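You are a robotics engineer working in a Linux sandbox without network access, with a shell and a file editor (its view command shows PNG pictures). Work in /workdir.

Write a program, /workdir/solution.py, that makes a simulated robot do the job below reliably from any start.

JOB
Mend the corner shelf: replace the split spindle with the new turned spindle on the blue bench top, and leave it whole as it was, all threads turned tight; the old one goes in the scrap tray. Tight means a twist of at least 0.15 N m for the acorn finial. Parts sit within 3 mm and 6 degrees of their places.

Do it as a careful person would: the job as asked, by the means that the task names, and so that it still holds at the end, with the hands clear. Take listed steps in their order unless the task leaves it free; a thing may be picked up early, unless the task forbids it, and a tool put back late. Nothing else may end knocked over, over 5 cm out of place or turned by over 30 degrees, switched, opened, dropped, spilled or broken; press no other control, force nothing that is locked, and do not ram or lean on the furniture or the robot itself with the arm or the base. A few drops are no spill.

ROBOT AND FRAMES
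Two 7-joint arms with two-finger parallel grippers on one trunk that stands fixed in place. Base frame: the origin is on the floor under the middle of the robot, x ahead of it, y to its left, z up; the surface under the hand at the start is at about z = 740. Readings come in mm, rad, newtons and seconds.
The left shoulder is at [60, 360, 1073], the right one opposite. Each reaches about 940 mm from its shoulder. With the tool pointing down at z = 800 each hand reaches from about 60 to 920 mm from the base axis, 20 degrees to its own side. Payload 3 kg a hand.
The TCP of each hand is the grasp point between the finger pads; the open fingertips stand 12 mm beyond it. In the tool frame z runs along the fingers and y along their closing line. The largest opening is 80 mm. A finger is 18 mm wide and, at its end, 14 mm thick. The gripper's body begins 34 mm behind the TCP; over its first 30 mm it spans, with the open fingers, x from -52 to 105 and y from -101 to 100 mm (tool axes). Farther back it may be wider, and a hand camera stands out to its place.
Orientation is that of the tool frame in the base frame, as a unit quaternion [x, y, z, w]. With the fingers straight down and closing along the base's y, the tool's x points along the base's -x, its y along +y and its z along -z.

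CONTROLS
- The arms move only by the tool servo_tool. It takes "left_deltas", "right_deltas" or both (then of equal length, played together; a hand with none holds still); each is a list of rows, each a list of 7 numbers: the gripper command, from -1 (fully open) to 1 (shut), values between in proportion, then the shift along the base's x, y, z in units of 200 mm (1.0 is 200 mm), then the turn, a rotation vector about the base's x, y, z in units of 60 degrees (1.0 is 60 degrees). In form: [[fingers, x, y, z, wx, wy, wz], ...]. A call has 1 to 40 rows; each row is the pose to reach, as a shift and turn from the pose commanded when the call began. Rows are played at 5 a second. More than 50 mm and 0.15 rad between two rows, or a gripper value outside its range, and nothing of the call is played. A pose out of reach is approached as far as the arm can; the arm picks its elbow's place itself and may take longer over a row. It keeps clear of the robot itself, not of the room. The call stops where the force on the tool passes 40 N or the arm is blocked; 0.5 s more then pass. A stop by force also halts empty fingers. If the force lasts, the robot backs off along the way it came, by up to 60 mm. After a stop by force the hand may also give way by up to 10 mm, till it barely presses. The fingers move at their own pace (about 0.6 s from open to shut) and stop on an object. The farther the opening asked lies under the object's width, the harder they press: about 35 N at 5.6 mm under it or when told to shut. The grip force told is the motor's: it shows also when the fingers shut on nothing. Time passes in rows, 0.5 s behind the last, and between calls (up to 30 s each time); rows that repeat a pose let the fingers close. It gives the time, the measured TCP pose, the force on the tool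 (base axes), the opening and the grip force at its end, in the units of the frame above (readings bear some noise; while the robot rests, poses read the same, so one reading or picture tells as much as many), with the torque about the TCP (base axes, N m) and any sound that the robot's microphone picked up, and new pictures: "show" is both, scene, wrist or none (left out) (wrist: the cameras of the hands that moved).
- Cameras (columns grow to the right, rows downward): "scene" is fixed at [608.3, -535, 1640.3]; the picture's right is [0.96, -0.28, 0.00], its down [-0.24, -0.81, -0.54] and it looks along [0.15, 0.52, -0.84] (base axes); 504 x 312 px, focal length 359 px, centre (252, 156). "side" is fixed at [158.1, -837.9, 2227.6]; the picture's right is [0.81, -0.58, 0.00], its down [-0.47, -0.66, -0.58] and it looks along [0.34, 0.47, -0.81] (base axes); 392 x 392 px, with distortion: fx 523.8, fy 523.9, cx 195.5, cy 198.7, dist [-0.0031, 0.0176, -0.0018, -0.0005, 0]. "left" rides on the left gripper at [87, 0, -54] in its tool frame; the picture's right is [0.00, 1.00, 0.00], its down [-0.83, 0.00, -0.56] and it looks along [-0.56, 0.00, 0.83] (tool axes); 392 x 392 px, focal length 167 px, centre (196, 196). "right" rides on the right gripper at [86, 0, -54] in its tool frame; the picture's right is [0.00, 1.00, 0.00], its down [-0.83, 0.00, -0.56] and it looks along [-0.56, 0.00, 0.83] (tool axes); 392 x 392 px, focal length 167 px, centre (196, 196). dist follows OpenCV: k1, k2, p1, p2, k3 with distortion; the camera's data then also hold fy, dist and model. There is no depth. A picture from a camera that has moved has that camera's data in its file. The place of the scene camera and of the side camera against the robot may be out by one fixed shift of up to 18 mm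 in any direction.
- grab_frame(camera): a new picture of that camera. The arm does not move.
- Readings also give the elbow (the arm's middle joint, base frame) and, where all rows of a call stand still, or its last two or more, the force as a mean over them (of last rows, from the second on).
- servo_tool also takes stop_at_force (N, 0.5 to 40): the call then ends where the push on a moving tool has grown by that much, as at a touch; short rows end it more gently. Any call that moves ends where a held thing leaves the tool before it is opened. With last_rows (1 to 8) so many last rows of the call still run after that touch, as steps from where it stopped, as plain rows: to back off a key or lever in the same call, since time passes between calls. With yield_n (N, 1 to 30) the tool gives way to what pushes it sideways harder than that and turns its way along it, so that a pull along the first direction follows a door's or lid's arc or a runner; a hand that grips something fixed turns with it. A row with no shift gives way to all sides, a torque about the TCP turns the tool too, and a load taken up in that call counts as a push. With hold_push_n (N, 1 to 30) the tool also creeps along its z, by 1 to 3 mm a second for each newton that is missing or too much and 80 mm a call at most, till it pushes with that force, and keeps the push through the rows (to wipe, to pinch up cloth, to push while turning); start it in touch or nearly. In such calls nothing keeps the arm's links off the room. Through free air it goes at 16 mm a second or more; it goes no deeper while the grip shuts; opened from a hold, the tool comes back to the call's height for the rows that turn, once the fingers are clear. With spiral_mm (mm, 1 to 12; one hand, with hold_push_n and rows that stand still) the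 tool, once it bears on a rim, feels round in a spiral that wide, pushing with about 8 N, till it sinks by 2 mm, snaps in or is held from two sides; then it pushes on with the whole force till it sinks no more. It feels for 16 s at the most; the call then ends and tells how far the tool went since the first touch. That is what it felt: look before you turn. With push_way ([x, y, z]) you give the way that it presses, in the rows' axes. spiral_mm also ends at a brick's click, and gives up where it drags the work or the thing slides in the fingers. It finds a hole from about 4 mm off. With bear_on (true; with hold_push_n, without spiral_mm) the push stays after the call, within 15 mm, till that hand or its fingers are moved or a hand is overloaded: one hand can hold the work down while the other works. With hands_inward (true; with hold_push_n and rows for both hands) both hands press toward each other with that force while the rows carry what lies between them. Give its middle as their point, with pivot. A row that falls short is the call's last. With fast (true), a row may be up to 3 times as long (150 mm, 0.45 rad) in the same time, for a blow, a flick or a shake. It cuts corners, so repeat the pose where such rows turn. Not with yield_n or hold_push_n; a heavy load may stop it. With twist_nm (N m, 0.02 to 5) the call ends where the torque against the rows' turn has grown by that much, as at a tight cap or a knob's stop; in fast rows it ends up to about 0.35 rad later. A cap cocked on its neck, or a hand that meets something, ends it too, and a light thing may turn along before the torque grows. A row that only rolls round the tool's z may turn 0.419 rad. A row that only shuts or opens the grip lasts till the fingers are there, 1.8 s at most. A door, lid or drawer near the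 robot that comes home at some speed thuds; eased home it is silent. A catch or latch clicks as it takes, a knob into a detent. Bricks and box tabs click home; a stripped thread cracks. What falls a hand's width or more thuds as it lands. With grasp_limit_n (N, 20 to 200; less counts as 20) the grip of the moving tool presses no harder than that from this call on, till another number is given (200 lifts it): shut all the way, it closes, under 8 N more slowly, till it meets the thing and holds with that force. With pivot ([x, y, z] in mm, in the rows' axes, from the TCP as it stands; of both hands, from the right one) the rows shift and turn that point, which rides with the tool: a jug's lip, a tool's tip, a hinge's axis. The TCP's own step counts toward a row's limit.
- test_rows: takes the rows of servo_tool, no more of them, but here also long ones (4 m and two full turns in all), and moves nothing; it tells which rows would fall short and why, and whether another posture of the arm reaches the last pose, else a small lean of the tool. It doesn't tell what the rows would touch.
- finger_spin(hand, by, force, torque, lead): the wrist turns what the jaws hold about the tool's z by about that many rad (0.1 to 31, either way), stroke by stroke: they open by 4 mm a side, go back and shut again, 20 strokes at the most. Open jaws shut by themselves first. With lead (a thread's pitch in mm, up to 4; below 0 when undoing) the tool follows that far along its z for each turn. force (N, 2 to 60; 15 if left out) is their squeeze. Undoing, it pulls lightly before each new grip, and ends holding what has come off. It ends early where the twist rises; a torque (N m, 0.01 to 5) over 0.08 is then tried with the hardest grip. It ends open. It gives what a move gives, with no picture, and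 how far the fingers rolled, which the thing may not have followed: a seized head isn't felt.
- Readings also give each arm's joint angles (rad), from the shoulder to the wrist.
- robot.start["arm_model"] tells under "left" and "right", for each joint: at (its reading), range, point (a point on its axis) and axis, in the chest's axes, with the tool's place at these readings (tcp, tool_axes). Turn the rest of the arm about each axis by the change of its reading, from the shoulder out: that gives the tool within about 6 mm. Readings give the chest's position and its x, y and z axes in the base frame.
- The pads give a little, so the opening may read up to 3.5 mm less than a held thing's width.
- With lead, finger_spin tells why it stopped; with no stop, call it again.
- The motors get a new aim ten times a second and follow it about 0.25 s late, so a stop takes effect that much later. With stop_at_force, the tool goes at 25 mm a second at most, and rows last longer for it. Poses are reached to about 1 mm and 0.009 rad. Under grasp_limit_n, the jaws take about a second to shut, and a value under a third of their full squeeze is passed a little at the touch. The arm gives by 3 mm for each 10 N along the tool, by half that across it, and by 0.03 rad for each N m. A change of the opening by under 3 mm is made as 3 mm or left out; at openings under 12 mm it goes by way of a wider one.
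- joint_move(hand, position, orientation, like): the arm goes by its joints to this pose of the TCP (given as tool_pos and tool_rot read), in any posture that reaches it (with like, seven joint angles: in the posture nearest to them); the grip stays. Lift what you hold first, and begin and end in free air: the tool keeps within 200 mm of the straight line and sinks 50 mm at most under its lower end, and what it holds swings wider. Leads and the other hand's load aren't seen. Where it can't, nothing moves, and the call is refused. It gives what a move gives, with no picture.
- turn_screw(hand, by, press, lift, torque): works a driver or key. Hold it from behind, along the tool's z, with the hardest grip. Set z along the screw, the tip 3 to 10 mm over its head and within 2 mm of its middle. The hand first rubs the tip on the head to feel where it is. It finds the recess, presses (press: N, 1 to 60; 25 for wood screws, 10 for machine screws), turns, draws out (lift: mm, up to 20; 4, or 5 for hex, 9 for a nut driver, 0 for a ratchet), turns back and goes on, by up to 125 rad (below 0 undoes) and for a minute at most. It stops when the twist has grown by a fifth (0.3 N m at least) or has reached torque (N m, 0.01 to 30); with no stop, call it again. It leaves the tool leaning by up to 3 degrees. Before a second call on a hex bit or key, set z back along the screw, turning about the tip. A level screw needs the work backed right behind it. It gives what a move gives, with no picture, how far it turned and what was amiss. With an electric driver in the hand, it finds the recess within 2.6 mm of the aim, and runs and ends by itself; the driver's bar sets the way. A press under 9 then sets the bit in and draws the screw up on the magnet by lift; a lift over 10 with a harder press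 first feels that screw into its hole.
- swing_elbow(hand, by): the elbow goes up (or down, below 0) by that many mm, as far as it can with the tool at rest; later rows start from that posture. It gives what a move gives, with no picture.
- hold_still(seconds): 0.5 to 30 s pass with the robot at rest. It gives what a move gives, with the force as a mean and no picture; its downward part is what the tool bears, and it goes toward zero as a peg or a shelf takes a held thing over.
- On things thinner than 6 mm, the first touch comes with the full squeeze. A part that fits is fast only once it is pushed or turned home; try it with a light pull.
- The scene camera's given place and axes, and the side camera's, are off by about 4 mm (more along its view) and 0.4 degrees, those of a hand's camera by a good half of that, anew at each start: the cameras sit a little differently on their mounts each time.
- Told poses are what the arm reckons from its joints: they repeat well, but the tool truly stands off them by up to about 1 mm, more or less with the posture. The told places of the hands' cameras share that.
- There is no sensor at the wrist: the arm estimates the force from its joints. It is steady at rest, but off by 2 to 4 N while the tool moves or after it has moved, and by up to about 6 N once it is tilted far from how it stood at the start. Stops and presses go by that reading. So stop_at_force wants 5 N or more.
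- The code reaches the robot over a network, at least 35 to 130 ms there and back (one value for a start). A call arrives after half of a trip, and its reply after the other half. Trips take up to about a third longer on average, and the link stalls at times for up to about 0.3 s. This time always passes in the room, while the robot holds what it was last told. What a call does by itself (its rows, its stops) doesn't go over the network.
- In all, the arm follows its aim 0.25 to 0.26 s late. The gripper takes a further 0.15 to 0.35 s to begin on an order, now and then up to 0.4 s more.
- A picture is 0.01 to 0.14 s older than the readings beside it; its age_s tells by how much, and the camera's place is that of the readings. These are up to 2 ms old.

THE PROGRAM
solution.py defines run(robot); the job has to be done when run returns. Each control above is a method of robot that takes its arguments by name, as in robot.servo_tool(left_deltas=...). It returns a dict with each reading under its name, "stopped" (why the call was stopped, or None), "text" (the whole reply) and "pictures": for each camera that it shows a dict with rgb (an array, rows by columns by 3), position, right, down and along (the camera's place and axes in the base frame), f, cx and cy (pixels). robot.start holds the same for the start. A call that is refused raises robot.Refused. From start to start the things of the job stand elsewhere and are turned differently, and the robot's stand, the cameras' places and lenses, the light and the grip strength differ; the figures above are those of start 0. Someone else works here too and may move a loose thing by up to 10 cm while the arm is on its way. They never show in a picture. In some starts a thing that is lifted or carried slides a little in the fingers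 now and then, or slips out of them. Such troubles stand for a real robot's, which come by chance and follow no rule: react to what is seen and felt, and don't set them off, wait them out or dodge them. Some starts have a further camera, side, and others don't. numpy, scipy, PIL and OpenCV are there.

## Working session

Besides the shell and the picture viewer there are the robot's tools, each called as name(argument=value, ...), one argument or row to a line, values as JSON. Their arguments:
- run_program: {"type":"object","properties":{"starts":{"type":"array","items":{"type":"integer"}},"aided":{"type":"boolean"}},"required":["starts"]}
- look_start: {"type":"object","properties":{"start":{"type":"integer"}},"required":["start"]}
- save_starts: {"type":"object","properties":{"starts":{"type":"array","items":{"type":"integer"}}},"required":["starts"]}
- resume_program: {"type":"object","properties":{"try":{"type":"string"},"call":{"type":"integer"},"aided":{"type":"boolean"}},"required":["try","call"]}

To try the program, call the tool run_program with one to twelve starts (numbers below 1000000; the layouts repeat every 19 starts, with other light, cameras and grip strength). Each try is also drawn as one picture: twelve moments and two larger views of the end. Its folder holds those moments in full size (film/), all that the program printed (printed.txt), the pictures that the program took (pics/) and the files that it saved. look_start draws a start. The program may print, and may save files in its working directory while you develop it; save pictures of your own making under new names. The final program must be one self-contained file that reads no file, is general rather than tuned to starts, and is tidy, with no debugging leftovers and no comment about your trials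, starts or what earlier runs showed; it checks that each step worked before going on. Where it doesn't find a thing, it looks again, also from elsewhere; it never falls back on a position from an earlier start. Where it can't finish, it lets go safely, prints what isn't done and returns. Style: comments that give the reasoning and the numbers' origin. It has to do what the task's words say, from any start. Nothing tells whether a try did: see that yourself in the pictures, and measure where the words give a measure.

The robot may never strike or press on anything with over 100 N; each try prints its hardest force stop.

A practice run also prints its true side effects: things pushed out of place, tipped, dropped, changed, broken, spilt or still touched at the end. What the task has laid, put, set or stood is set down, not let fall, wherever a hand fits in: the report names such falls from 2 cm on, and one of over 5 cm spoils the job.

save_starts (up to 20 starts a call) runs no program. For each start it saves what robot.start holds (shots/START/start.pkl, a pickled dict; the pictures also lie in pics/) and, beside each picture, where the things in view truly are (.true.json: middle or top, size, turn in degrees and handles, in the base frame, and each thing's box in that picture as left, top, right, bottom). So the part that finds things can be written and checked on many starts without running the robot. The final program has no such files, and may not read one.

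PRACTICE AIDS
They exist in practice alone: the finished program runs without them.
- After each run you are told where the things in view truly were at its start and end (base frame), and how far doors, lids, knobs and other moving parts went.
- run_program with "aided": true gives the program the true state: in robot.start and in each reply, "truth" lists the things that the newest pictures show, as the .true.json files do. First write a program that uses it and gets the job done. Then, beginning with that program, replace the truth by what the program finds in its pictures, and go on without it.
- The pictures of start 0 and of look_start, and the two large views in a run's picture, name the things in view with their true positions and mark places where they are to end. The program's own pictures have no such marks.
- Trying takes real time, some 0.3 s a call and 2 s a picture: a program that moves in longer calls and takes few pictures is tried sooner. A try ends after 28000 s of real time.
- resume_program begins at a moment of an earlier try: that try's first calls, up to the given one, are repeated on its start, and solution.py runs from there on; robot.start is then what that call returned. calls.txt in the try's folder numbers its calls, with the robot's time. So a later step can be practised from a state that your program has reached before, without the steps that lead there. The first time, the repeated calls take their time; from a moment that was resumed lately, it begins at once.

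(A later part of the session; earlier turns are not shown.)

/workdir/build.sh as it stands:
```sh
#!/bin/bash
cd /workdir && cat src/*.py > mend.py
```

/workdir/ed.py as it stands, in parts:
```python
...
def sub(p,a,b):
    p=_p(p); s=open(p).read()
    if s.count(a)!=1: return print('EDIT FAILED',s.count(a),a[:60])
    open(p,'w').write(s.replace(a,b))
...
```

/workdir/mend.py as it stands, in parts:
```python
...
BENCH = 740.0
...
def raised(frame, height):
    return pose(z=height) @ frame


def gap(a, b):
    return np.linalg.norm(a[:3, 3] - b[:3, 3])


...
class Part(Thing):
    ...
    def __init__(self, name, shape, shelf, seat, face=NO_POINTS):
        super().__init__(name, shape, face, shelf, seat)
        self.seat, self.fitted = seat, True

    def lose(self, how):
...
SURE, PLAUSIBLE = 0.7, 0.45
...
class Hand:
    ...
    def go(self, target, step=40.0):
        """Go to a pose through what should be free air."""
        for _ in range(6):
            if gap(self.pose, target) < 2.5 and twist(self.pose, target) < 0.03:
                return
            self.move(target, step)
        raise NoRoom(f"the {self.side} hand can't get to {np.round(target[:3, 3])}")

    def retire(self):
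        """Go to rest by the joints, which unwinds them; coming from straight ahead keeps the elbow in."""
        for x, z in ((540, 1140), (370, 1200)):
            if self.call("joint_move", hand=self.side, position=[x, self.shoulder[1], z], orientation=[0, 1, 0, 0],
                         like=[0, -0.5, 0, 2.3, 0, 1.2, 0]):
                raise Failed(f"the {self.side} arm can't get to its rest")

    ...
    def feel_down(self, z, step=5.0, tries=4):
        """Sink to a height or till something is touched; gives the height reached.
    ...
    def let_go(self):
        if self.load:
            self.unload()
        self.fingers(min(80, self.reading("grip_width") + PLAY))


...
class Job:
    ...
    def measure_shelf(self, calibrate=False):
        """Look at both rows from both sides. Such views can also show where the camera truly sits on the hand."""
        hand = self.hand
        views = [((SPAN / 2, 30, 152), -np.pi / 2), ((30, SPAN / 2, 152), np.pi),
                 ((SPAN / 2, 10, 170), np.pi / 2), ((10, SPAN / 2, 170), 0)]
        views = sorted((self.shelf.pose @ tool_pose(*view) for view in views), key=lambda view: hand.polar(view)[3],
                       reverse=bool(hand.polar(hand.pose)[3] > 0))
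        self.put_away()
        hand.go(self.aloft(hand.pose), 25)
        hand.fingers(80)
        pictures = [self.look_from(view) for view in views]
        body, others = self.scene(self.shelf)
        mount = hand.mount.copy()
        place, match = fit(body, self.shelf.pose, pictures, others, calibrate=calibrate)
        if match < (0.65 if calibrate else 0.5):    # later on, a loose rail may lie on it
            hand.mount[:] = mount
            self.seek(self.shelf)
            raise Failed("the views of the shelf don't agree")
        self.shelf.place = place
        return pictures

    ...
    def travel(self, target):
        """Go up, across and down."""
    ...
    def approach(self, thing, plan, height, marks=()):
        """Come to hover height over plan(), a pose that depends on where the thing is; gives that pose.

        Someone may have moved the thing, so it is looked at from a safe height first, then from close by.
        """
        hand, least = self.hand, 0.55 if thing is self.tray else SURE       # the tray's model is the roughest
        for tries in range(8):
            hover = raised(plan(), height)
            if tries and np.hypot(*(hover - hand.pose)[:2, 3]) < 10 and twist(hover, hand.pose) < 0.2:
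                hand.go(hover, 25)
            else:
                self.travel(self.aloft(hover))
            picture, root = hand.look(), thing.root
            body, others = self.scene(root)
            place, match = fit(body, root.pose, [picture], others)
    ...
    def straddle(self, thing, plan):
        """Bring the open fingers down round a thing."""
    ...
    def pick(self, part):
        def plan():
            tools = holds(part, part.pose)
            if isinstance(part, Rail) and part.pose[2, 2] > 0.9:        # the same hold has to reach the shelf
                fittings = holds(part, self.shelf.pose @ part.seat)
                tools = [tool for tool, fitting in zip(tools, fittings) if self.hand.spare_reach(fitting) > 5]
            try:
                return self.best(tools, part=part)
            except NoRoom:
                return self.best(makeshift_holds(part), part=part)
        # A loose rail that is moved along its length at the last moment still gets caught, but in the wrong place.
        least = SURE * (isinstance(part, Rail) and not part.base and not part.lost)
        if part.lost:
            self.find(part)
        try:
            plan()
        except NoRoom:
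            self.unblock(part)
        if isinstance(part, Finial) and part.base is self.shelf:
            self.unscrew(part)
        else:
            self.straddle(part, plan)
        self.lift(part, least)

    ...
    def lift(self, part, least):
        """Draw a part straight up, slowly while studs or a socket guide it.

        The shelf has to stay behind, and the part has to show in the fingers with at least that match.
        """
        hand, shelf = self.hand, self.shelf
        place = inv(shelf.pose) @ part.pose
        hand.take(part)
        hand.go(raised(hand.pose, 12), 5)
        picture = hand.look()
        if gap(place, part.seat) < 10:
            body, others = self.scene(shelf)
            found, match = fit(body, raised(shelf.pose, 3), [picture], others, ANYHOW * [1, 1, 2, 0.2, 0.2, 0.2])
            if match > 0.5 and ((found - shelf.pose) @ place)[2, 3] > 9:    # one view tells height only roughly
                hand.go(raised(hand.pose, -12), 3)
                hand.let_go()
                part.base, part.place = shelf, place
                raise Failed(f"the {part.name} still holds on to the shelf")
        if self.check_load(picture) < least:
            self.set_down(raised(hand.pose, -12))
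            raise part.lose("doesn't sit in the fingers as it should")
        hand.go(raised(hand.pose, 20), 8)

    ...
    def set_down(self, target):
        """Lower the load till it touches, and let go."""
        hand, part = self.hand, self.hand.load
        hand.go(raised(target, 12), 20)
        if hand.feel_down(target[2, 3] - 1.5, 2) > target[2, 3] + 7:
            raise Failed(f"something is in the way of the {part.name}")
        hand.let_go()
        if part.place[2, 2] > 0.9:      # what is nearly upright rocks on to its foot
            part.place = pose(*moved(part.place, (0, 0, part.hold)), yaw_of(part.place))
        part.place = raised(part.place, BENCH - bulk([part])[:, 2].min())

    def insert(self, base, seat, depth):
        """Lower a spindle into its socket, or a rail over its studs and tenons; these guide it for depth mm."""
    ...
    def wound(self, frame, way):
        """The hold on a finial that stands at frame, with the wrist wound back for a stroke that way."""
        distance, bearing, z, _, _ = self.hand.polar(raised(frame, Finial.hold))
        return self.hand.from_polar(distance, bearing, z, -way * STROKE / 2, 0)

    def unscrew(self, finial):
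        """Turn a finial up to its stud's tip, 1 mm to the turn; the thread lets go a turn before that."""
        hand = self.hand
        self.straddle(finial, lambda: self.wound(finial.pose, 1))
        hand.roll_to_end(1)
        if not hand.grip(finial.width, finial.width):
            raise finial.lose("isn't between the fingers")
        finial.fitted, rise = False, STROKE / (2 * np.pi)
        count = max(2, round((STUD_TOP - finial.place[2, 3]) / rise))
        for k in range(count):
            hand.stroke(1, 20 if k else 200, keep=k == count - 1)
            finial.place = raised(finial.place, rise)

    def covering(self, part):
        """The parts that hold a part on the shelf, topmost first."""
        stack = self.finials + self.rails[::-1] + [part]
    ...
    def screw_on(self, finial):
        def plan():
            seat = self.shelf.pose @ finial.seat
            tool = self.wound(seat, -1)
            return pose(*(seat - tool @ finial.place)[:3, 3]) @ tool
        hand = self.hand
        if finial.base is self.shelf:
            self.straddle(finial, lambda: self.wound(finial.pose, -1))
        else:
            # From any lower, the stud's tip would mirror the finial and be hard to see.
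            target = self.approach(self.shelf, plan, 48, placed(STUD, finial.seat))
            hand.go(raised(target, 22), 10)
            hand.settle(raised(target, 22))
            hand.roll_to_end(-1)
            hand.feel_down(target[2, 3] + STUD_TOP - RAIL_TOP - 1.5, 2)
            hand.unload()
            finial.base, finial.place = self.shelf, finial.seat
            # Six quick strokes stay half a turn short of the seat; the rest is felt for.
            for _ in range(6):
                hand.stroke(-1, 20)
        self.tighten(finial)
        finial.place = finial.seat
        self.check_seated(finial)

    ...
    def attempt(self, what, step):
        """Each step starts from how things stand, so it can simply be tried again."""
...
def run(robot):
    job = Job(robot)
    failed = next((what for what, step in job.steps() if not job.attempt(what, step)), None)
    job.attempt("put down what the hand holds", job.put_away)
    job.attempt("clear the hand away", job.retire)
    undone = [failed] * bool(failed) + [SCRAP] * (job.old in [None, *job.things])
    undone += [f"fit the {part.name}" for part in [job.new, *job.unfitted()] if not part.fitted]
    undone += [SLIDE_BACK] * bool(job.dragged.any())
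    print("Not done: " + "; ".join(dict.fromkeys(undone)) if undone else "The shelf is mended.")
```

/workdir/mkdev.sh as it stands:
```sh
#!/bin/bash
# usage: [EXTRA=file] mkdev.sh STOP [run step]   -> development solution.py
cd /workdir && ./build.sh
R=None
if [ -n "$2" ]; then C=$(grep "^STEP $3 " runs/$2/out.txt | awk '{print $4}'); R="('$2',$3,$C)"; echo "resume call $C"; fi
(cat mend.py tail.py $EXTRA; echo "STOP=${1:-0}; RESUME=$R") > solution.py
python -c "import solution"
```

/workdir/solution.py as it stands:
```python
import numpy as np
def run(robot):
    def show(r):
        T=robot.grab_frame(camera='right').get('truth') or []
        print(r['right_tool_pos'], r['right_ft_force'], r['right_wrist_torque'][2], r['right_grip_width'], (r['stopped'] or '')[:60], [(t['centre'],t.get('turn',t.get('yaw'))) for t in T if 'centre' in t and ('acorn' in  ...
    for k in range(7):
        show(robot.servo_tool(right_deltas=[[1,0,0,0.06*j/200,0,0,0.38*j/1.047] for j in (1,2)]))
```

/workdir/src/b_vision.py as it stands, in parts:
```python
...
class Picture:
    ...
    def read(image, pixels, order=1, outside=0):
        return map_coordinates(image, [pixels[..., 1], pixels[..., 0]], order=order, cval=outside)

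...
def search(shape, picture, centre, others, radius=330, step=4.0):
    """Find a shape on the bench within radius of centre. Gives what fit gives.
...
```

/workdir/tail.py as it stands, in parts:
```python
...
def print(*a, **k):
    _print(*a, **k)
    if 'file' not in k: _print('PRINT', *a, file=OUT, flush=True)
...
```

resume_program(
  try="059_start507",
  call=70,
  aided=true,
)

```text
start 507: the program ran to its end; ended at 174 s after 14 calls; force stops 0; side effects: none; picture: runs/061_start507/film.png
truly, at the start (base frame, mm): galleried corner shelf middle [510.0, -259.0, 793.0], turned 158.0 degrees; turned spindle middle [596.0, -185.0, 790.0], turned 158.0 degrees; turned spindle middle [615.0, -460.0, 789.0], turned -90.0 degrees; turned spindle middle [505.0, -148.0, 790.0], turned 158.0 degrees; turned spindle middle [623.0, -250.0, 790.0], turned 158.0 degrees; turned spindle middle [604.0, -295.0, 790.0], turned 158.0 degrees; turned spindle middle [586.0, -341.0, 790.0], turned 158.0 degrees; lower gallery rail middle [549.0, -166.0, 829.0], turned 158.0 degrees; upper gallery rail middle [604.0, -297.0, 829.0], turned -112.0 degrees; acorn finial middle [642.0, -204.0, 857.0], turned 158.0 degrees; acorn finial middle [460.0, -129.0, 857.0], turned 158.0 degrees; acorn finial middle [567.0, -386.0, 857.0], turned 158.0 degrees; split spindle middle [551.0, -166.0, 790.0], turned 158.0 degrees; scrap tray top [615.0, 130.0, 744.0], turned -90.0 degrees; scrap tray middle [615.0, 130.0, 757.0], turned -90.0 degrees; shelf leaflet middle [873.0, -259.0, 873.0], turned -91.0 degrees
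truly, at the end (base frame, mm): galleried corner shelf middle [495.0, -235.0, 793.0], turned 160.0 degrees; turned spindle middle [578.0, -157.0, 790.0], turned 160.0 degrees; turned spindle middle [615.0, -460.0, 789.0], turned -90.0 degrees; turned spindle middle [485.0, -124.0, 790.0], turned 160.0 degrees; turned spindle middle [608.0, -220.0, 790.0], turned 160.0 degrees; turned spindle middle [591.0, -267.0, 790.0], turned 160.0 degrees; turned spindle middle [574.0, -313.0, 790.0], turned 160.0 degrees; lower gallery rail middle [530.0, -140.0, 829.0], turned 160.0 degrees; upper gallery rail middle [590.0, -269.0, 829.0], turned -110.0 degrees; acorn finial middle [624.0, -174.0, 857.0], turned 160.0 degrees; acorn finial middle [439.0, -107.0, 857.0], turned 160.0 degrees; acorn finial middle [558.0, -359.0, 863.0], turned 90.0 degrees; split spindle middle [532.0, -141.0, 790.0], turned 160.0 degrees; scrap tray top [615.0, 130.0, 744.0], turned -90.0 degrees; shelf leaflet middle [873.0, -259.0, 873.0], turned -91.0 degrees
[567.3, -385.9, 864.1] [0.4, 0.0, -0.8] -0.15 24.8  [([509.0, -260.0, 793.0], 158.0), ([568.0, -386.0, 863.0], 113.0)]
[567.2, -386.4, 864.2] [0.2, 0.9, -2.5] -0.37 24.2  [([509.0, -260.0, 793.0], 158.0), ([568.0, -386.0, 863.0], 113.0)]
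[568.2, -387.1, 864.2] [2.1, -1.4, -0.9] -0.46 24.6  [([509.0, -261.0, 793.0], 161.0), ([573.0, -385.0, 863.0], 116.0)]
[567.7, -386.8, 864.1] [-1.0, -3.1, -0.3] -0.07 23.8  [([504.0, -255.0, 793.0], 162.0), ([572.0, -377.0, 863.0], 117.0)]
[567.6, -386.9, 864.3] [2.3, -1.7, -0.3] -0.05 0.0 stopped in row 2 (right hand): the held thing left the tool; [([501.0, -241.0, 793.0], 163.0), ([569.0, -363.0, 863.0], 99.0)]
[568.1, -387.4, 865.3] [2.7, 0.7, -0.2] -0.07 0.0  [([496.0, -236.0, 793.0], 161.0), ([561.0, -360.0, 863.0], 96.0)]
[567.6, -386.9, 864.6] [0.4, 0.2, -1.0] 0.06 0.0  [([495.0, -235.0, 793.0], 160.0), ([558.0, -359.0, 863.0], 90.0)]
```

```bash
cd /workdir; cat > /tmp/weak.py <<'E'
import glob,re
rows=[]
for f in sorted(glob.glob('runs/0[3-5]*/out.txt')):
    L=open(f).read().split('\n')
    for i,l in enumerate(L):
        m=re.match(r'\s+fit@(\d+)\s+(shelf|block|tray|rail|acorn|spindle) ([\d.]+) \[(.*?)\] err (.*)',l)
        if m and float(m[3])<0.7:
            nxt=next((x for x in L[i+1:i+14] if re.match(r'\s+(fit|search|hunt)@|PRINT|STEP',x)),'')
            prev=L[i-1]
            same=re.search(r'@(\d+)',nxt)
            if ('search@' in nxt) and not re.match(r'\s+fit@'+m[1],prev):
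                e=re.findall(r'-?\d+\.\d*',m[5])[:3]
                rows.append((m[2],float(m[3]),e,f[5:-8],'load' if 'inhand' in prev else ''))
for r in sorted(rows): print(*r)
print(len(glob.glob('runs/0[3-5]*/out.txt')))
E
python /tmp/weak.py
```

```text
shelf 0.1 ['27.87', '23.44', '4.64'] 049_start313 
shelf 0.12 ['20.13', '-10.53', '1.21'] 059_start500 
shelf 0.15 ['20.93', '-0.7', '3.89'] 059_start504 
shelf 0.32 ['6.8', '-12.24', '6.59'] 059_start507 
shelf 0.61 ['-0.86', '-1.01', '-0.44'] 037_start218 
shelf 0.64 ['1.15', '-0.93', '0.47'] 037_start205 
shelf 0.68 ['0.87', '3.54', '-0.56'] 036_start249 
shelf 0.69 ['-1.43', '0.5', '-0.26'] 051_start317 load
shelf 0.69 ['1.31', '-0.27', '0.1'] 059_start504 load
shelf 0.69 ['1.68', '-2.8', '-0.31'] 037_start211 load
33
```

```bash
cd /workdir; cat ed.py; cat > /tmp/e1.py <<'E'
import sys; sys.path.insert(0,'/workdir')
from ed import sub
sub('d','''        hand, least = self.hand, 0.55 if thing is self.tray else SURE       # the tray's model is the roughest
''','''        hand = self.hand
        least = {self.tray: 0.55, self.shelf: 0.6}.get(thing.root, SURE)    # a rough model; a thing full of shadows
''')
sub('a','''        self.seat, self.fitted = seat, True
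''','''        self.seat, self.fitted, self.threaded = seat, True, isinstance(self, Finial)
''')
sub('d','''        if isinstance(part, Finial) and part.base is self.shelf:
            self.unscrew(part)
''','''        if part.threaded and part.base is self.shelf:       # a finial that only rests on its stud's tip lifts off
            self.unscrew(part)
''')
sub('d','''                part.base, part.place = shelf, place
''','''                part.base, part.place, part.threaded = shelf, place, isinstance(part, Finial)
''')
sub('d','''            finial.place = raised(finial.place, rise)

''','''            finial.place = raised(finial.place, rise)
        finial.threaded = False

''')
sub('d','''        hand = self.hand
        if finial.base is self.shelf:
            self.straddle(finial, lambda: self.wound(finial.pose, -1))
''','''        hand = self.hand
        if finial.base is self.shelf:
            self.straddle(finial, lambda: self.wound(finial.pose, -1))
            finial.threaded = True
''')
sub('d','''            finial.base, finial.place = self.shelf, finial.seat
''','''            finial.base, finial.place, finial.threaded = self.shelf, finial.seat, True
''')
sub('d','''        """Lower the load till it touches, and let go."""
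        hand, part = self.hand, self.hand.load
        hand.go(raised(target, 12), 20)
        if hand.feel_down(target[2, 3] - 1.5, 2) > target[2, 3] + 7:
''','''        """Lower the load till it touches, and let go. It may hang lower than thought, by the fingertips' length."""
        hand, part = self.hand, self.hand.load
        hand.go(raised(target, min(20, gap(hand.pose, target))), 20)
        if hand.feel_down(target[2, 3] - 1.5, 2) > target[2, 3] + 15:
''')
sub('d','''    def retire(self):
        self.travel(''','''    def release(self):
        """Lower the load on to whatever is under it."""
        self.hand.feel_down(BENCH + 14)
        self.hand.let_go()

    def retire(self):
        self.travel(''')
sub('d','''    job.attempt("put down what the hand holds", job.put_away)
''','''    if not job.attempt("put away what the hand holds", job.put_away):
        job.attempt("let go", job.release)
''')
E
python /tmp/e1.py && ./build.sh && python -c "import mend" && awk 'length>120' mend.py; EXTRA=stress2.py ./mkdev.sh 0
```

```text
def _p(p): return '/workdir/src/'+{'a':'a_models','b':'b_vision','c':'c_hand','d':'d_job'}[p]+'.py' if len(p)==1 else p
def sub(p,a,b):
    p=_p(p); s=open(p).read()
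    if s.count(a)!=1: return print('EDIT FAILED',s.count(a),a[:60])
    open(p,'w').write(s.replace(a,b))
def span(p,a,z,b):
    p=_p(p); s=open(p).read()
    if s.count(a)!=1 or z and z not in s[s.index(a):]: open('/tmp/failed_edit.txt','w').write(b); return print('EDIT FAILED',s.count(a),a[:60])
    i=s.index(a); j=s.index(z,i) if z else len(s); open(p,'w').write(s[:i]+b+s[j:])
```

```bash
cd /workdir; cat > /tmp/e2.py <<'E'
import sys; sys.path.insert(0,'/workdir')
from ed import sub
sub('d','''        finial.threaded = False
''','')
sub('c','''        self.load, part.base, part.fitted = part, self, False
''','''        self.load, part.base, part.fitted, part.threaded = part, self, False, False
''')
E
python /tmp/e2.py && EXTRA=stress2.py ./mkdev.sh 0; awk 'length>120' mend.py
```

```text
(no output)
```

run_program(
  starts=[507,504,500,502],
  aided=true,
)

```text
start 507: the program ran to its end; ended at 1106 s after 576 calls; force stops 0; side effects: none; picture: runs/062_start507/film.png
truly, at the start (base frame, mm): galleried corner shelf middle [510.0, -259.0, 793.0], turned 158.0 degrees; turned spindle middle [596.0, -185.0, 790.0], turned 158.0 degrees; turned spindle middle [615.0, -460.0, 789.0], turned -90.0 degrees; turned spindle middle [505.0, -148.0, 790.0], turned 158.0 degrees; turned spindle middle [623.0, -250.0, 790.0], turned 158.0 degrees; turned spindle middle [604.0, -295.0, 790.0], turned 158.0 degrees; turned spindle middle [586.0, -341.0, 790.0], turned 158.0 degrees; lower gallery rail middle [549.0, -166.0, 829.0], turned 158.0 degrees; upper gallery rail middle [604.0, -297.0, 829.0], turned -112.0 degrees; acorn finial middle [642.0, -204.0, 857.0], turned 158.0 degrees; acorn finial middle [460.0, -129.0, 857.0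], turned 158.0 degrees; acorn finial middle [567.0, -386.0, 857.0], turned 158.0 degrees; split spindle middle [551.0, -166.0, 790.0], turned 158.0 degrees; scrap tray top [615.0, 130.0, 744.0], turned -90.0 degrees; scrap tray middle [615.0, 130.0, 757.0], turned -90.0 degrees; shelf leaflet middle [873.0, -259.0, 873.0], turned -91.0 degrees
truly, at the end (base frame, mm): galleried corner shelf middle [509.0, -258.0, 793.0], turned 158.0 degrees; turned spindle middle [595.0, -184.0, 790.0], turned 158.0 degrees; turned spindle middle [549.0, -165.0, 790.0], turned -56.0 degrees; turned spindle middle [504.0, -147.0, 790.0], turned 157.0 degrees; turned spindle middle [623.0, -248.0, 790.0], turned 158.0 degrees; turned spindle middle [604.0, -293.0, 790.0], turned 158.0 degrees; turned spindle middle [586.0, -339.0, 790.0], turned 158.0 degrees; lower gallery rail middle [548.0, -164.0, 829.0], turned 158.0 degrees; upper gallery rail middle [603.0, -295.0, 829.0], turned -112.0 degrees; acorn finial middle [450.0, -475.0, 759.0], turned 48.0 degrees; acorn finial middle [576.0, -25.0, 759.0], turned 103.0 degrees; acorn finial middle [928.0, -9.0, 753.0], turned -88.0 degrees; split spindle middle [610.0, 128.0, 752.0], turned 110.0 degrees; scrap tray top [615.0, 130.0, 744.0], turned -90.0 degrees
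(drop first finial) Trying to take off the first finial: the first finial slipped
(drop upper rail) Trying to take off the upper rail: the upper rail slipped
(drop lower rail) Trying to take off the lower rail: the lower rail slipped
(drop split spindle) Trying to put the split spindle in the tray: the split spindle slipped
(drop new spindle) Trying to fit the new spindle: the new spindle slipped
(drop new spindle) Trying to fit the new spindle: the new spindle slipped
(drop lower rail) Trying to fit the lower rail: the lower rail slipped
(drop lower rail) Trying to fit the lower rail: the lower rail slipped
(drop upper rail) Trying to fit the upper rail: the upper rail slipped
(drop upper rail) Trying to fit the upper rail: the upper rail slipped
Trying to fit the first finial: the first finial slipped out of the fingers
Trying to fit the first finial: the hand can't get at the first finial
Trying to fit the first finial: the hand can't get at the first finial
Trying to fit the first finial: the hand can't get at the first finial
Trying to fit the first finial: the hand can't get at the first finial
Trying to fit the first finial: the hand can't get at the first finial
Not done: fit the first finial; fit the corner finial; fit the third finial

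start 504: the program ran to its end; ended at 1508 s after 738 calls; force stops 0; side effects: none; picture: runs/062_start504/film.png
truly, at the start (base frame, mm): galleried corner shelf middle [506.0, -24.0, 793.0], turned -147.0 degrees; turned spindle middle [494.0, 89.0, 790.0], turned -147.0 degrees; turned spindle middle [665.0, -310.0, 789.0], turned -90.0 degrees; turned spindle middle [412.0, 35.0, 790.0], turned -147.0 degrees; turned spindle middle [563.0, 74.0, 790.0], turned -147.0 degrees; turned spindle middle [590.0, 33.0, 790.0], turned -147.0 degrees; turned spindle middle [617.0, -8.0, 790.0], turned -147.0 degrees; lower gallery rail middle [451.0, 61.0, 829.0], turned -147.0 degrees; upper gallery rail middle [591.0, 31.0, 829.0], turned -57.0 degrees; acorn finial middle [536.0, 116.0, 857.0], turned -147.0 degrees; acorn finial middle [371.0, 8.0, 857.0], turned -147.0 degrees; acorn finial middle [643.0, -49.0, 857.0], turned -147.0 degrees; split spindle middle [453.0, 62.0, 790.0], turned -147.0 degrees; scrap tray top [809.0, 50.0, 744.0], turned 36.0 degrees
truly, at the end (base frame, mm): galleried corner shelf middle [504.0, -23.0, 793.0], turned -148.0 degrees; turned spindle middle [494.0, 90.0, 790.0], turned -148.0 degrees; turned spindle middle [453.0, 64.0, 790.0], turned -15.0 degrees; turned spindle middle [411.0, 38.0, 790.0], turned -148.0 degrees; turned spindle middle [563.0, 74.0, 790.0], turned -149.0 degrees; turned spindle middle [588.0, 33.0, 790.0], turned -149.0 degrees; turned spindle middle [615.0, -9.0, 790.0], turned -149.0 degrees; lower gallery rail middle [451.0, 62.0, 829.0], turned -148.0 degrees; upper gallery rail middle [590.0, 31.0, 829.0], turned -58.0 degrees; acorn finial middle [536.0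, 116.0, 857.0], turned -98.0 degrees; acorn finial middle [369.0, 11.0, 857.0], turned 162.0 degrees; acorn finial middle [641.0, -51.0, 857.0], turned -68.0 degrees; split spindle middle [796.0, 43.0, 752.0], turned 120.0 degrees; scrap tray top [809.0, 51.0, 744.0], turned 36.0 degrees
(drop first finial) Trying to take off the first finial: the first finial slipped
Trying to take off the third finial: the third finial slipped out of the fingers
(drop upper rail) Trying to take off the upper rail: the upper rail slipped
(drop lower rail) Trying to take off the lower rail: the lower rail slipped
(drop split spindle) Trying to put the split spindle in the tray: the split spindle slipped
(drop new spindle) Trying to fit the new spindle: the new spindle slipped
(drop new spindle) Trying to fit the new spindle: the new spindle slipped
(drop lower rail) Trying to fit the lower rail: the lower rail slipped
(drop lower rail) Trying to fit the lower rail: the lower rail slipped
(drop upper rail) Trying to fit the upper rail: the upper rail slipped
(drop upper rail) Trying to fit the upper rail: the upper rail slipped
(drop corner finial) Trying to fit the corner finial: the corner finial slipped
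The shelf is mended.

start 500: the program ran to its end; ended at 1508 s after 738 calls; force stops 0; side effects: none; picture: runs/062_start500/film.png
truly, at the start (base frame, mm): galleried corner shelf middle [632.0, -158.0, 793.0], turned -176.0 degrees; turned spindle middle [676.0, -54.0, 790.0], turned -176.0 degrees; turned spindle middle [615.0, -310.0, 789.0], turned -90.0 degrees; turned spindle middle [578.0, -61.0, 790.0], turned -176.0 degrees; turned spindle middle [729.0, -100.0, 790.0], turned -176.0 degrees; turned spindle middle [732.0, -149.0, 790.0], turned -176.0 degrees; turned spindle middle [736.0, -198.0, 790.0], turned -176.0 degrees; lower gallery rail middle [625.0, -57.0, 829.0], turned -176.0 degrees; upper gallery rail middle [732.0, -151.0, 829.0], turned -86.0 degrees; acorn finial middle [725.0, -50.0, 857.0], turned -176.0 degrees; acorn finial middle [529.0, -64.0, 857.0], turned -176.0 degrees; acorn finial middle [739.0, -247.0, 857.0], turned -176.0 degrees; split spindle middle [627.0, -57.0, 790.0], turned -176.0 degrees; scrap tray top [630.0, 94.0, 744.0], turned -151.0 degrees; scrap tray middle [630.0, 94.0, 757.0], turned -151.0 degrees
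truly, at the end (base frame, mm): galleried corner shelf middle [623.0, -162.0, 793.0], turned -177.0 degrees; turned spindle middle [670.0, -59.0, 790.0], turned -178.0 degrees; turned spindle middle [621.0, -61.0, 790.0], turned -54.0 degrees; turned spindle middle [572.0, -64.0, 790.0], turned -177.0 degrees; turned spindle middle [721.0, -105.0, 790.0], turned -179.0 degrees; turned spindle middle [724.0, -154.0, 790.0], turned -179.0 degrees; turned spindle middle [727.0, -204.0, 790.0], turned -178.0 degrees; lower gallery rail middle [618.0, -61.0, 829.0], turned -177.0 degrees; upper gallery rail middle [725.0, -157.0, 829.0], turned -87.0 degrees; acorn finial middle [719.0, -56.0, 857.0], turned -131.0 degrees; acorn finial middle [523.0, -66.0, 857.0], turned 151.0 degrees; acorn finial middle [729.0, -253.0, 857.0], turned 49.0 degrees; split spindle middle [619.0, 85.0, 752.0], turned 130.0 degrees; scrap tray top [629.0, 94.0, 744.0], turned -151.0 degrees
(drop first finial) Trying to take off the first finial: the first finial slipped
(drop upper rail) Trying to take off the upper rail: the upper rail slipped
(drop lower rail) Trying to take off the lower rail: the lower rail slipped
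(drop split spindle) Trying to put the split spindle in the tray: the split spindle slipped
(drop new spindle) Trying to fit the new spindle: the new spindle slipped
(drop new spindle) Trying to fit the new spindle: the new spindle slipped
(drop lower rail) Trying to fit the lower rail: the lower rail slipped
(drop lower rail) Trying to fit the lower rail: the lower rail slipped
(drop upper rail) Trying to fit the upper rail: the upper rail slipped
(drop upper rail) Trying to fit the upper rail: the upper rail slipped
Trying to fit the corner finial: the right hand can't get to [739. -32. 921.]
(drop corner finial) Trying to fit the corner finial: the corner finial slipped
The shelf is mended.

start 502: the program ran to its end; ended at 1478 s after 713 calls; force stops 0; side effects: none; picture: runs/062_start502/film.png
truly, at the start (base frame, mm): galleried corner shelf middle [499.0, -57.0, 793.0], turned 142.0 degrees; turned spindle middle [602.0, -10.0, 790.0], turned 142.0 degrees; turned spindle middle [615.0, -310.0, 789.0], turned -90.0 degrees; turned spindle middle [525.0, 51.0, 790.0], turned 142.0 degrees; turned spindle middle [610.0, -79.0, 790.0], turned 142.0 degrees; turned spindle middle [580.0, -118.0, 790.0], turned 142.0 degrees; turned spindle middle [549.0, -156.0, 790.0], turned 142.0 degrees; lower gallery rail middle [562.0, 22.0, 829.0], turned 142.0 degrees; upper gallery rail middle [579.0, -119.0, 829.0], turned -128.0 degrees; acorn finial middle [641.0, -40.0, 857.0], turned 142.0 degrees; acorn finial middle [486.0, 82.0, 857.0], turned 142.0 degrees; acorn finial middle [519.0, -195.0, 857.0], turned 142.0 degrees; split spindle middle [563.0, 21.0, 790.0], turned 142.0 degrees; scrap tray top [615.0, 280.0, 744.0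], turned -90.0 degrees; scrap tray middle [615.0, 280.0, 757.0], turned -90.0 degrees
truly, at the end (base frame, mm): galleried corner shelf middle [494.0, -60.0, 793.0], turned 141.0 degrees; turned spindle middle [598.0, -15.0, 790.0], turned 142.0 degrees; turned spindle middle [560.0, 16.0, 790.0], turned -66.0 degrees; turned spindle middle [522.0, 48.0, 790.0], turned 141.0 degrees; turned spindle middle [605.0, -84.0, 790.0], turned 140.0 degrees; turned spindle middle [574.0, -122.0, 790.0], turned 139.0 degrees; turned spindle middle [543.0, -160.0, 790.0], turned 141.0 degrees; lower gallery rail middle [558.0, 18.0, 829.0], turned 141.0 degrees; upper gallery rail middle [573.0, -124.0, 829.0], turned -129.0 degrees; acorn finial middle [636.0, -46.0, 857.0], turned 53.0 degrees; acorn finial middle [484.0, 79.0, 857.0], turned 124.0 degrees; acorn finial middle [512.0, -198.0, 857.0], turned 168.0 degrees; split spindle middle [609.0, 278.0, 752.0], turned 110.0 degrees; scrap tray top [615.0, 281.0, 744.0], turned -90.0 degrees
(drop first finial) Trying to take off the first finial: the first finial slipped
(drop upper rail) Trying to take off the upper rail: the upper rail slipped
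(drop lower rail) Trying to take off the lower rail: the lower rail slipped
(drop split spindle) Trying to put the split spindle in the tray: the split spindle slipped
(drop new spindle) Trying to fit the new spindle: the new spindle slipped
(drop new spindle) Trying to fit the new spindle: the new spindle slipped
(drop lower rail) Trying to fit the lower rail: the lower rail slipped
(drop lower rail) Trying to fit the lower rail: the lower rail slipped
(drop upper rail) Trying to fit the upper rail: the upper rail slipped
(drop upper rail) Trying to fit the upper rail: the upper rail slipped
(drop corner finial) Trying to fit the corner finial: the corner finial slipped
The shelf is mended.
```

```bash
cd /workdir; n=$(grep -n "first finial slipped out" runs/062_start507/out.txt | cut -d: -f1); sed -n $((n-10)),$((n+3))p runs/062_start507/out.txt | cut -c1-200; grep hunt@ runs/062_start507/out.txt | tail -6 | cut -c1-160; echo; n=$(grep -n "can't get to" runs/062_start500/out.txt | cut -d: -f1); sed -n $((n-14)),$((n+14))p runs/062_start500/out.txt | cut -c1-220
```

```text
   .530 1016s r 2 [649.4, -49.7, 758.5] q3 0.199 q7 -0.937 F [0.9, -0.6, -2.0] w 47.0 0.1  
   .531 1017s r 2 [649.4, -50.0, 760.3] q3 0.199 q7 -0.93 F [0.7, -0.3, -2.5] w 47.0 0.0  
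   .532 1018s r 2 [649.8, -50.4, 759.2] q3 0.204 q7 -0.937 F [1.2, -0.9, -1.7] w 47.0 0.0  
   .533 1019s r 1 [649.8, -50.3, 759.2] q3 0.206 q7 -0.942 F [1.2, -1.0, -1.1] w 24.4 32.5 {'grasp_limit_n': 200} 
   .534 1020s r 4 [649.5, -50.0, 771.5] q3 0.213 q7 -0.946 F [0.8, -0.2, -0.8] w 24.4 33.4  
  inhand@535 acorn finial [0.  0.5 0.5] tilt 0
  fit@535 held acorn 0.98 [-0.04 -0.05 18.92] err (array([0.55, 0.29, 0.58]), 'tilt', 0.4, 0) 
   .536 1022s r 4 [649.4, -50.2, 791.2] q3 0.222 q7 -0.949 F [0.8, 0.1, -2.3] w 24.4 32.5  
   .537 1023s r 5 [649.8, -50.1, 890.3] q3 0.267 q7 -0.976 F [1.2, -0.3, -1.6] w 24.4 33.1  
   .538 1027s r 15 [649.2, -51.0, 905.2] q3 0.609 q7 -2.688 F [2.3, -0.9, -2.1] w 0.0 26.7  heard: thud, thud | stopped in row 15 (right hand): the held thing left the tool; the commanded pose is now 
PRINT Trying to fit the first finial: the first finial slipped out of the fingers
   .539 1028s r 1 [649.1, -50.7, 905.2] q3 0.607 q7 -2.688 F [1.9, -0.7, -2.5] w 22.0 0.1 {'grasp_limit_n': 200} 
   .540 1029s r 1 [649.1, -50.8, 905.2] q3 0.607 q7 -2.688 F [1.9, -0.8, -2.6] w 80.0 0.0 {'grasp_limit_n': 200} 
   .541 1030s r 3 [671.1, -39.5, 890.3] q3 0.609 q7 -2.859 F [0.4, -0.4, -1.5] w 80.0 0.1  
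  hunt@474 upper rail 0.7 [ 604.51 -293.13  820.04 -112.03] err (array([0.71, 0.03, 0.04]), 'tilt', 0.4, 0) 8s
  hunt@492 upper rail 0.72 [ 604.44 -292.79  819.85 -112.13] err (array([ 0.65,  0.38, -0.15]), 'tilt', 0.3, 0) 14s
  hunt@542 first finial 0.49 [ 801.5  -168.92  794.87  -19.13] err (array([-126.35, -176.78,   33.11]), 'tilt', 117.4, 90) 4s
  hunt@550 first finial 0.37 [ 807.67 -178.54  776.42 -115.52] err (array([-120.34, -174.49,   41.76]), 'tilt', 15.1, 90) 5s
  hunt@558 first finial 0.63 [ 947.88   -8.27  751.42 -177.65] err (array([ 0.89, -0.05, -1.32]), 'tilt', 89.2, 90) 4s
  hunt@566 first finial 0.68 [ 949.25   -8.6   751.36 -177.24] err (array([ 2.31, -0.41, -0.47]), 'tilt', 86.5, 90) 4s

   .591 1149s r 4 [423.9, -175.8, 771.8] q3 -0.412 q7 0.634 F [0.1, 1.0, -0.7] w 24.7 44.2  
  inhand@592 acorn finial [-0.2 -0.1 -0.2] tilt 0
  fit@592 held acorn 1.0 [-0.05 -0.87 18.69] err (array([-0.58, -0.54,  0.11]), 'tilt', 0.3, 0) 
   .593 1151s r 4 [424.0, -176.5, 791.2] q3 -0.513 q7 0.717 F [0.1, -0.3, 0.3] w 24.7 44.2  
   .594 1153s r 7 [423.6, -176.6, 920.9] q3 -0.86 q7 1.363 F [0.0, 1.3, -0.2] w 24.7 44.3  
   .595 1158s r 22 [424.7, -176.3, 920.9] q3 -1.346 q7 -1.187 F [0.1, 0.1, -0.7] w 24.7 44.2  
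   .596 1161s r 14 [423.8, -176.0, 920.5] q3 -1.436 q7 -2.704 F [0.5, 0.4, -0.9] w 24.7 43.8  
   .597 1163s r 5 [497.8, -48.6, 921.1] q3 -1.728 q7 -2.646 F [-0.2, 0.2, 0.6] w 24.7 43.8  
   .598 1165s r 8 [724.1, -31.0, 919.8] q3 -1.595 q7 -2.96 F [0.0, 0.3, -1.7] w 24.7 44.0  right hand out of reach, approached as far as the arm can: row 7 (row 7: joint 1 at its end (1 is at the shoulder); short by 15.0
   .599 1166s r 2 [725.1, -31.6, 921.1] q3 -1.595 q7 -2.964 F [0.1, 0.2, -1.4] w 24.7 44.0  right hand out of reach, approached as far as the arm can: row 1 (row 1: joint 1 at its end (1 is at the shoulder); short by 14.
   .600 1166s r 2 [725.8, -32.7, 920.4] q3 -1.583 q7 -2.965 F [0.1, -0.1, -1.6] w 24.7 44.0  right hand out of reach, approached as far as the arm can: row 1 (row 1: joint 1 at its end (1 is at the shoulder); short by 14
   .601 1167s r 2 [725.7, -32.7, 920.4] q3 -1.583 q7 -2.965 F [0.0, -0.1, -1.6] w 24.7 43.8  right hand out of reach, approached as far as the arm can: row 1 (row 1: joint 1 at its end (1 is at the shoulder); short by 13
   .602 1168s r 2 [726.6, -33.4, 920.4] q3 -1.581 q7 -2.957 F [0.0, -0.2, -1.1] w 24.7 44.3  right hand out of reach, approached as far as the arm can: row 1 (row 1: joint 1 at its end (1 is at the shoulder); short by 13
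   .603 1169s r 2 [727.3, -33.5, 920.3] q3 -1.583 q7 -2.96 F [0.0, -0.3, -1.0] w 24.7 44.5  right hand out of reach, approached as far as the arm can: row 1 (row 1: joint 1 at its end (1 is at the shoulder); short by 12.
PRINT Trying to fit the corner finial: the right hand can't get to [739. -32. 921.]
   .604 1171s r 10 [498.1, -48.6, 1140.2] q3 -1.155 q7 -2.539 F [0.4, 0.1, -0.9] w 24.7 44.7  
   .605 1174s r 10 [540.1, -359.9, 1140.5] q3 -1.009 q7 -2.621 F [-0.1, -0.1, -0.8] w 24.7 44.3  
   .606 1179s r 22 [540.5, -360.1, 1139.7] q3 -1.126 q7 0.115 F [-0.3, -0.2, -0.2] w 24.7 43.5  
   .607 1180s r 6 [539.7, -360.1, 1140.5] q3 -1.122 q7 0.593 F [0.4, -0.2, -0.5] w 24.7 43.6  
   .608 1184s r 0 [540.0, -360.0, 1140.0] q3 0.204 q7 -0.04 F [0.7, 0.5, 0.2] w 24.7 43.6 {'position': [540, np.float64(-360.0), 1140], 'orientation': [0, 1, 0, 0], 'like': [0, -0.5, 0, 2.3, 0, 1.2, 0]} 
   .609 1186s r 0 [370.1, -359.8, 1199.7] q3 0.003 q7 0.0 F [0.4, 1.6, -0.3] w 24.7 43.6 {'position': [370, np.float64(-360.0), 1200], 'orientation': [0, 1, 0, 0], 'like': [0, -0.5, 0, 2.3, 0, 1.2, 0]} 
   .610 1190s r 22 [370.3, -359.3, 1200.1] q3 -0.517 q7 -2.463 F [0.3, -0.5, -0.6] w 24.7 44.0  
   .611 1192s r 5 [370.2, -360.2, 1199.8] q3 -0.585 q7 -2.906 F [-0.5, 0.7, -1.0] w 24.7 43.5  
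   .612 1195s r 12 [497.5, -47.9, 1199.4] q3 -0.911 q7 -3.218 F [0.7, 1.0, -0.2] w 24.7 44.2  
   .613 1197s r 5 [621.8, -40.1, 1199.7] q3 -0.969 q7 -3.595 F [0.5, 0.1, -1.0] w 24.7 43.9  
   .614 1209s r 9 [721.0, -54.0, 920.6] q3 -0.405 q7 -3.641 F [0.7, 1.2, 0.0] w 24.7 44.3 {'stop_at_force': 15} 
  inhand@615 acorn finial [ 0.7 -0.7 -0.4] tilt 0
  fit@615  shelf 0.81 [ 721.66  -56.34  740.   -176.13] err [ 0.08 -3.56 -0.16] 
  pinpoint@615 [-1.   2.4]
```

```bash
cd /workdir; ./build.sh && cp mend.py solution.py && cp mend.py final_v5.py && cp -r src src_v7 && python -c "import solution" && md5sum solution.py; python -m pyflakes solution.py 2>&1 | head; grep -n -i -E "truth|open\(|pickle|debug|start [0-9]|trial" solution.py
```

```text
e642b2c58cc0be256d84e73e0994dd4f  solution.py
python3.13: No module named pyflakes
518:            trials = spines + steps * [2, 2, 2, 2 / length, 2 / length, 0.1]
520:            trials[:, :3] += lengthwise * chance.normal(size=(keep, 1))
521:            better = rate(trials, blur)
522:            spines[better > scores] = trials[better > scores]
```

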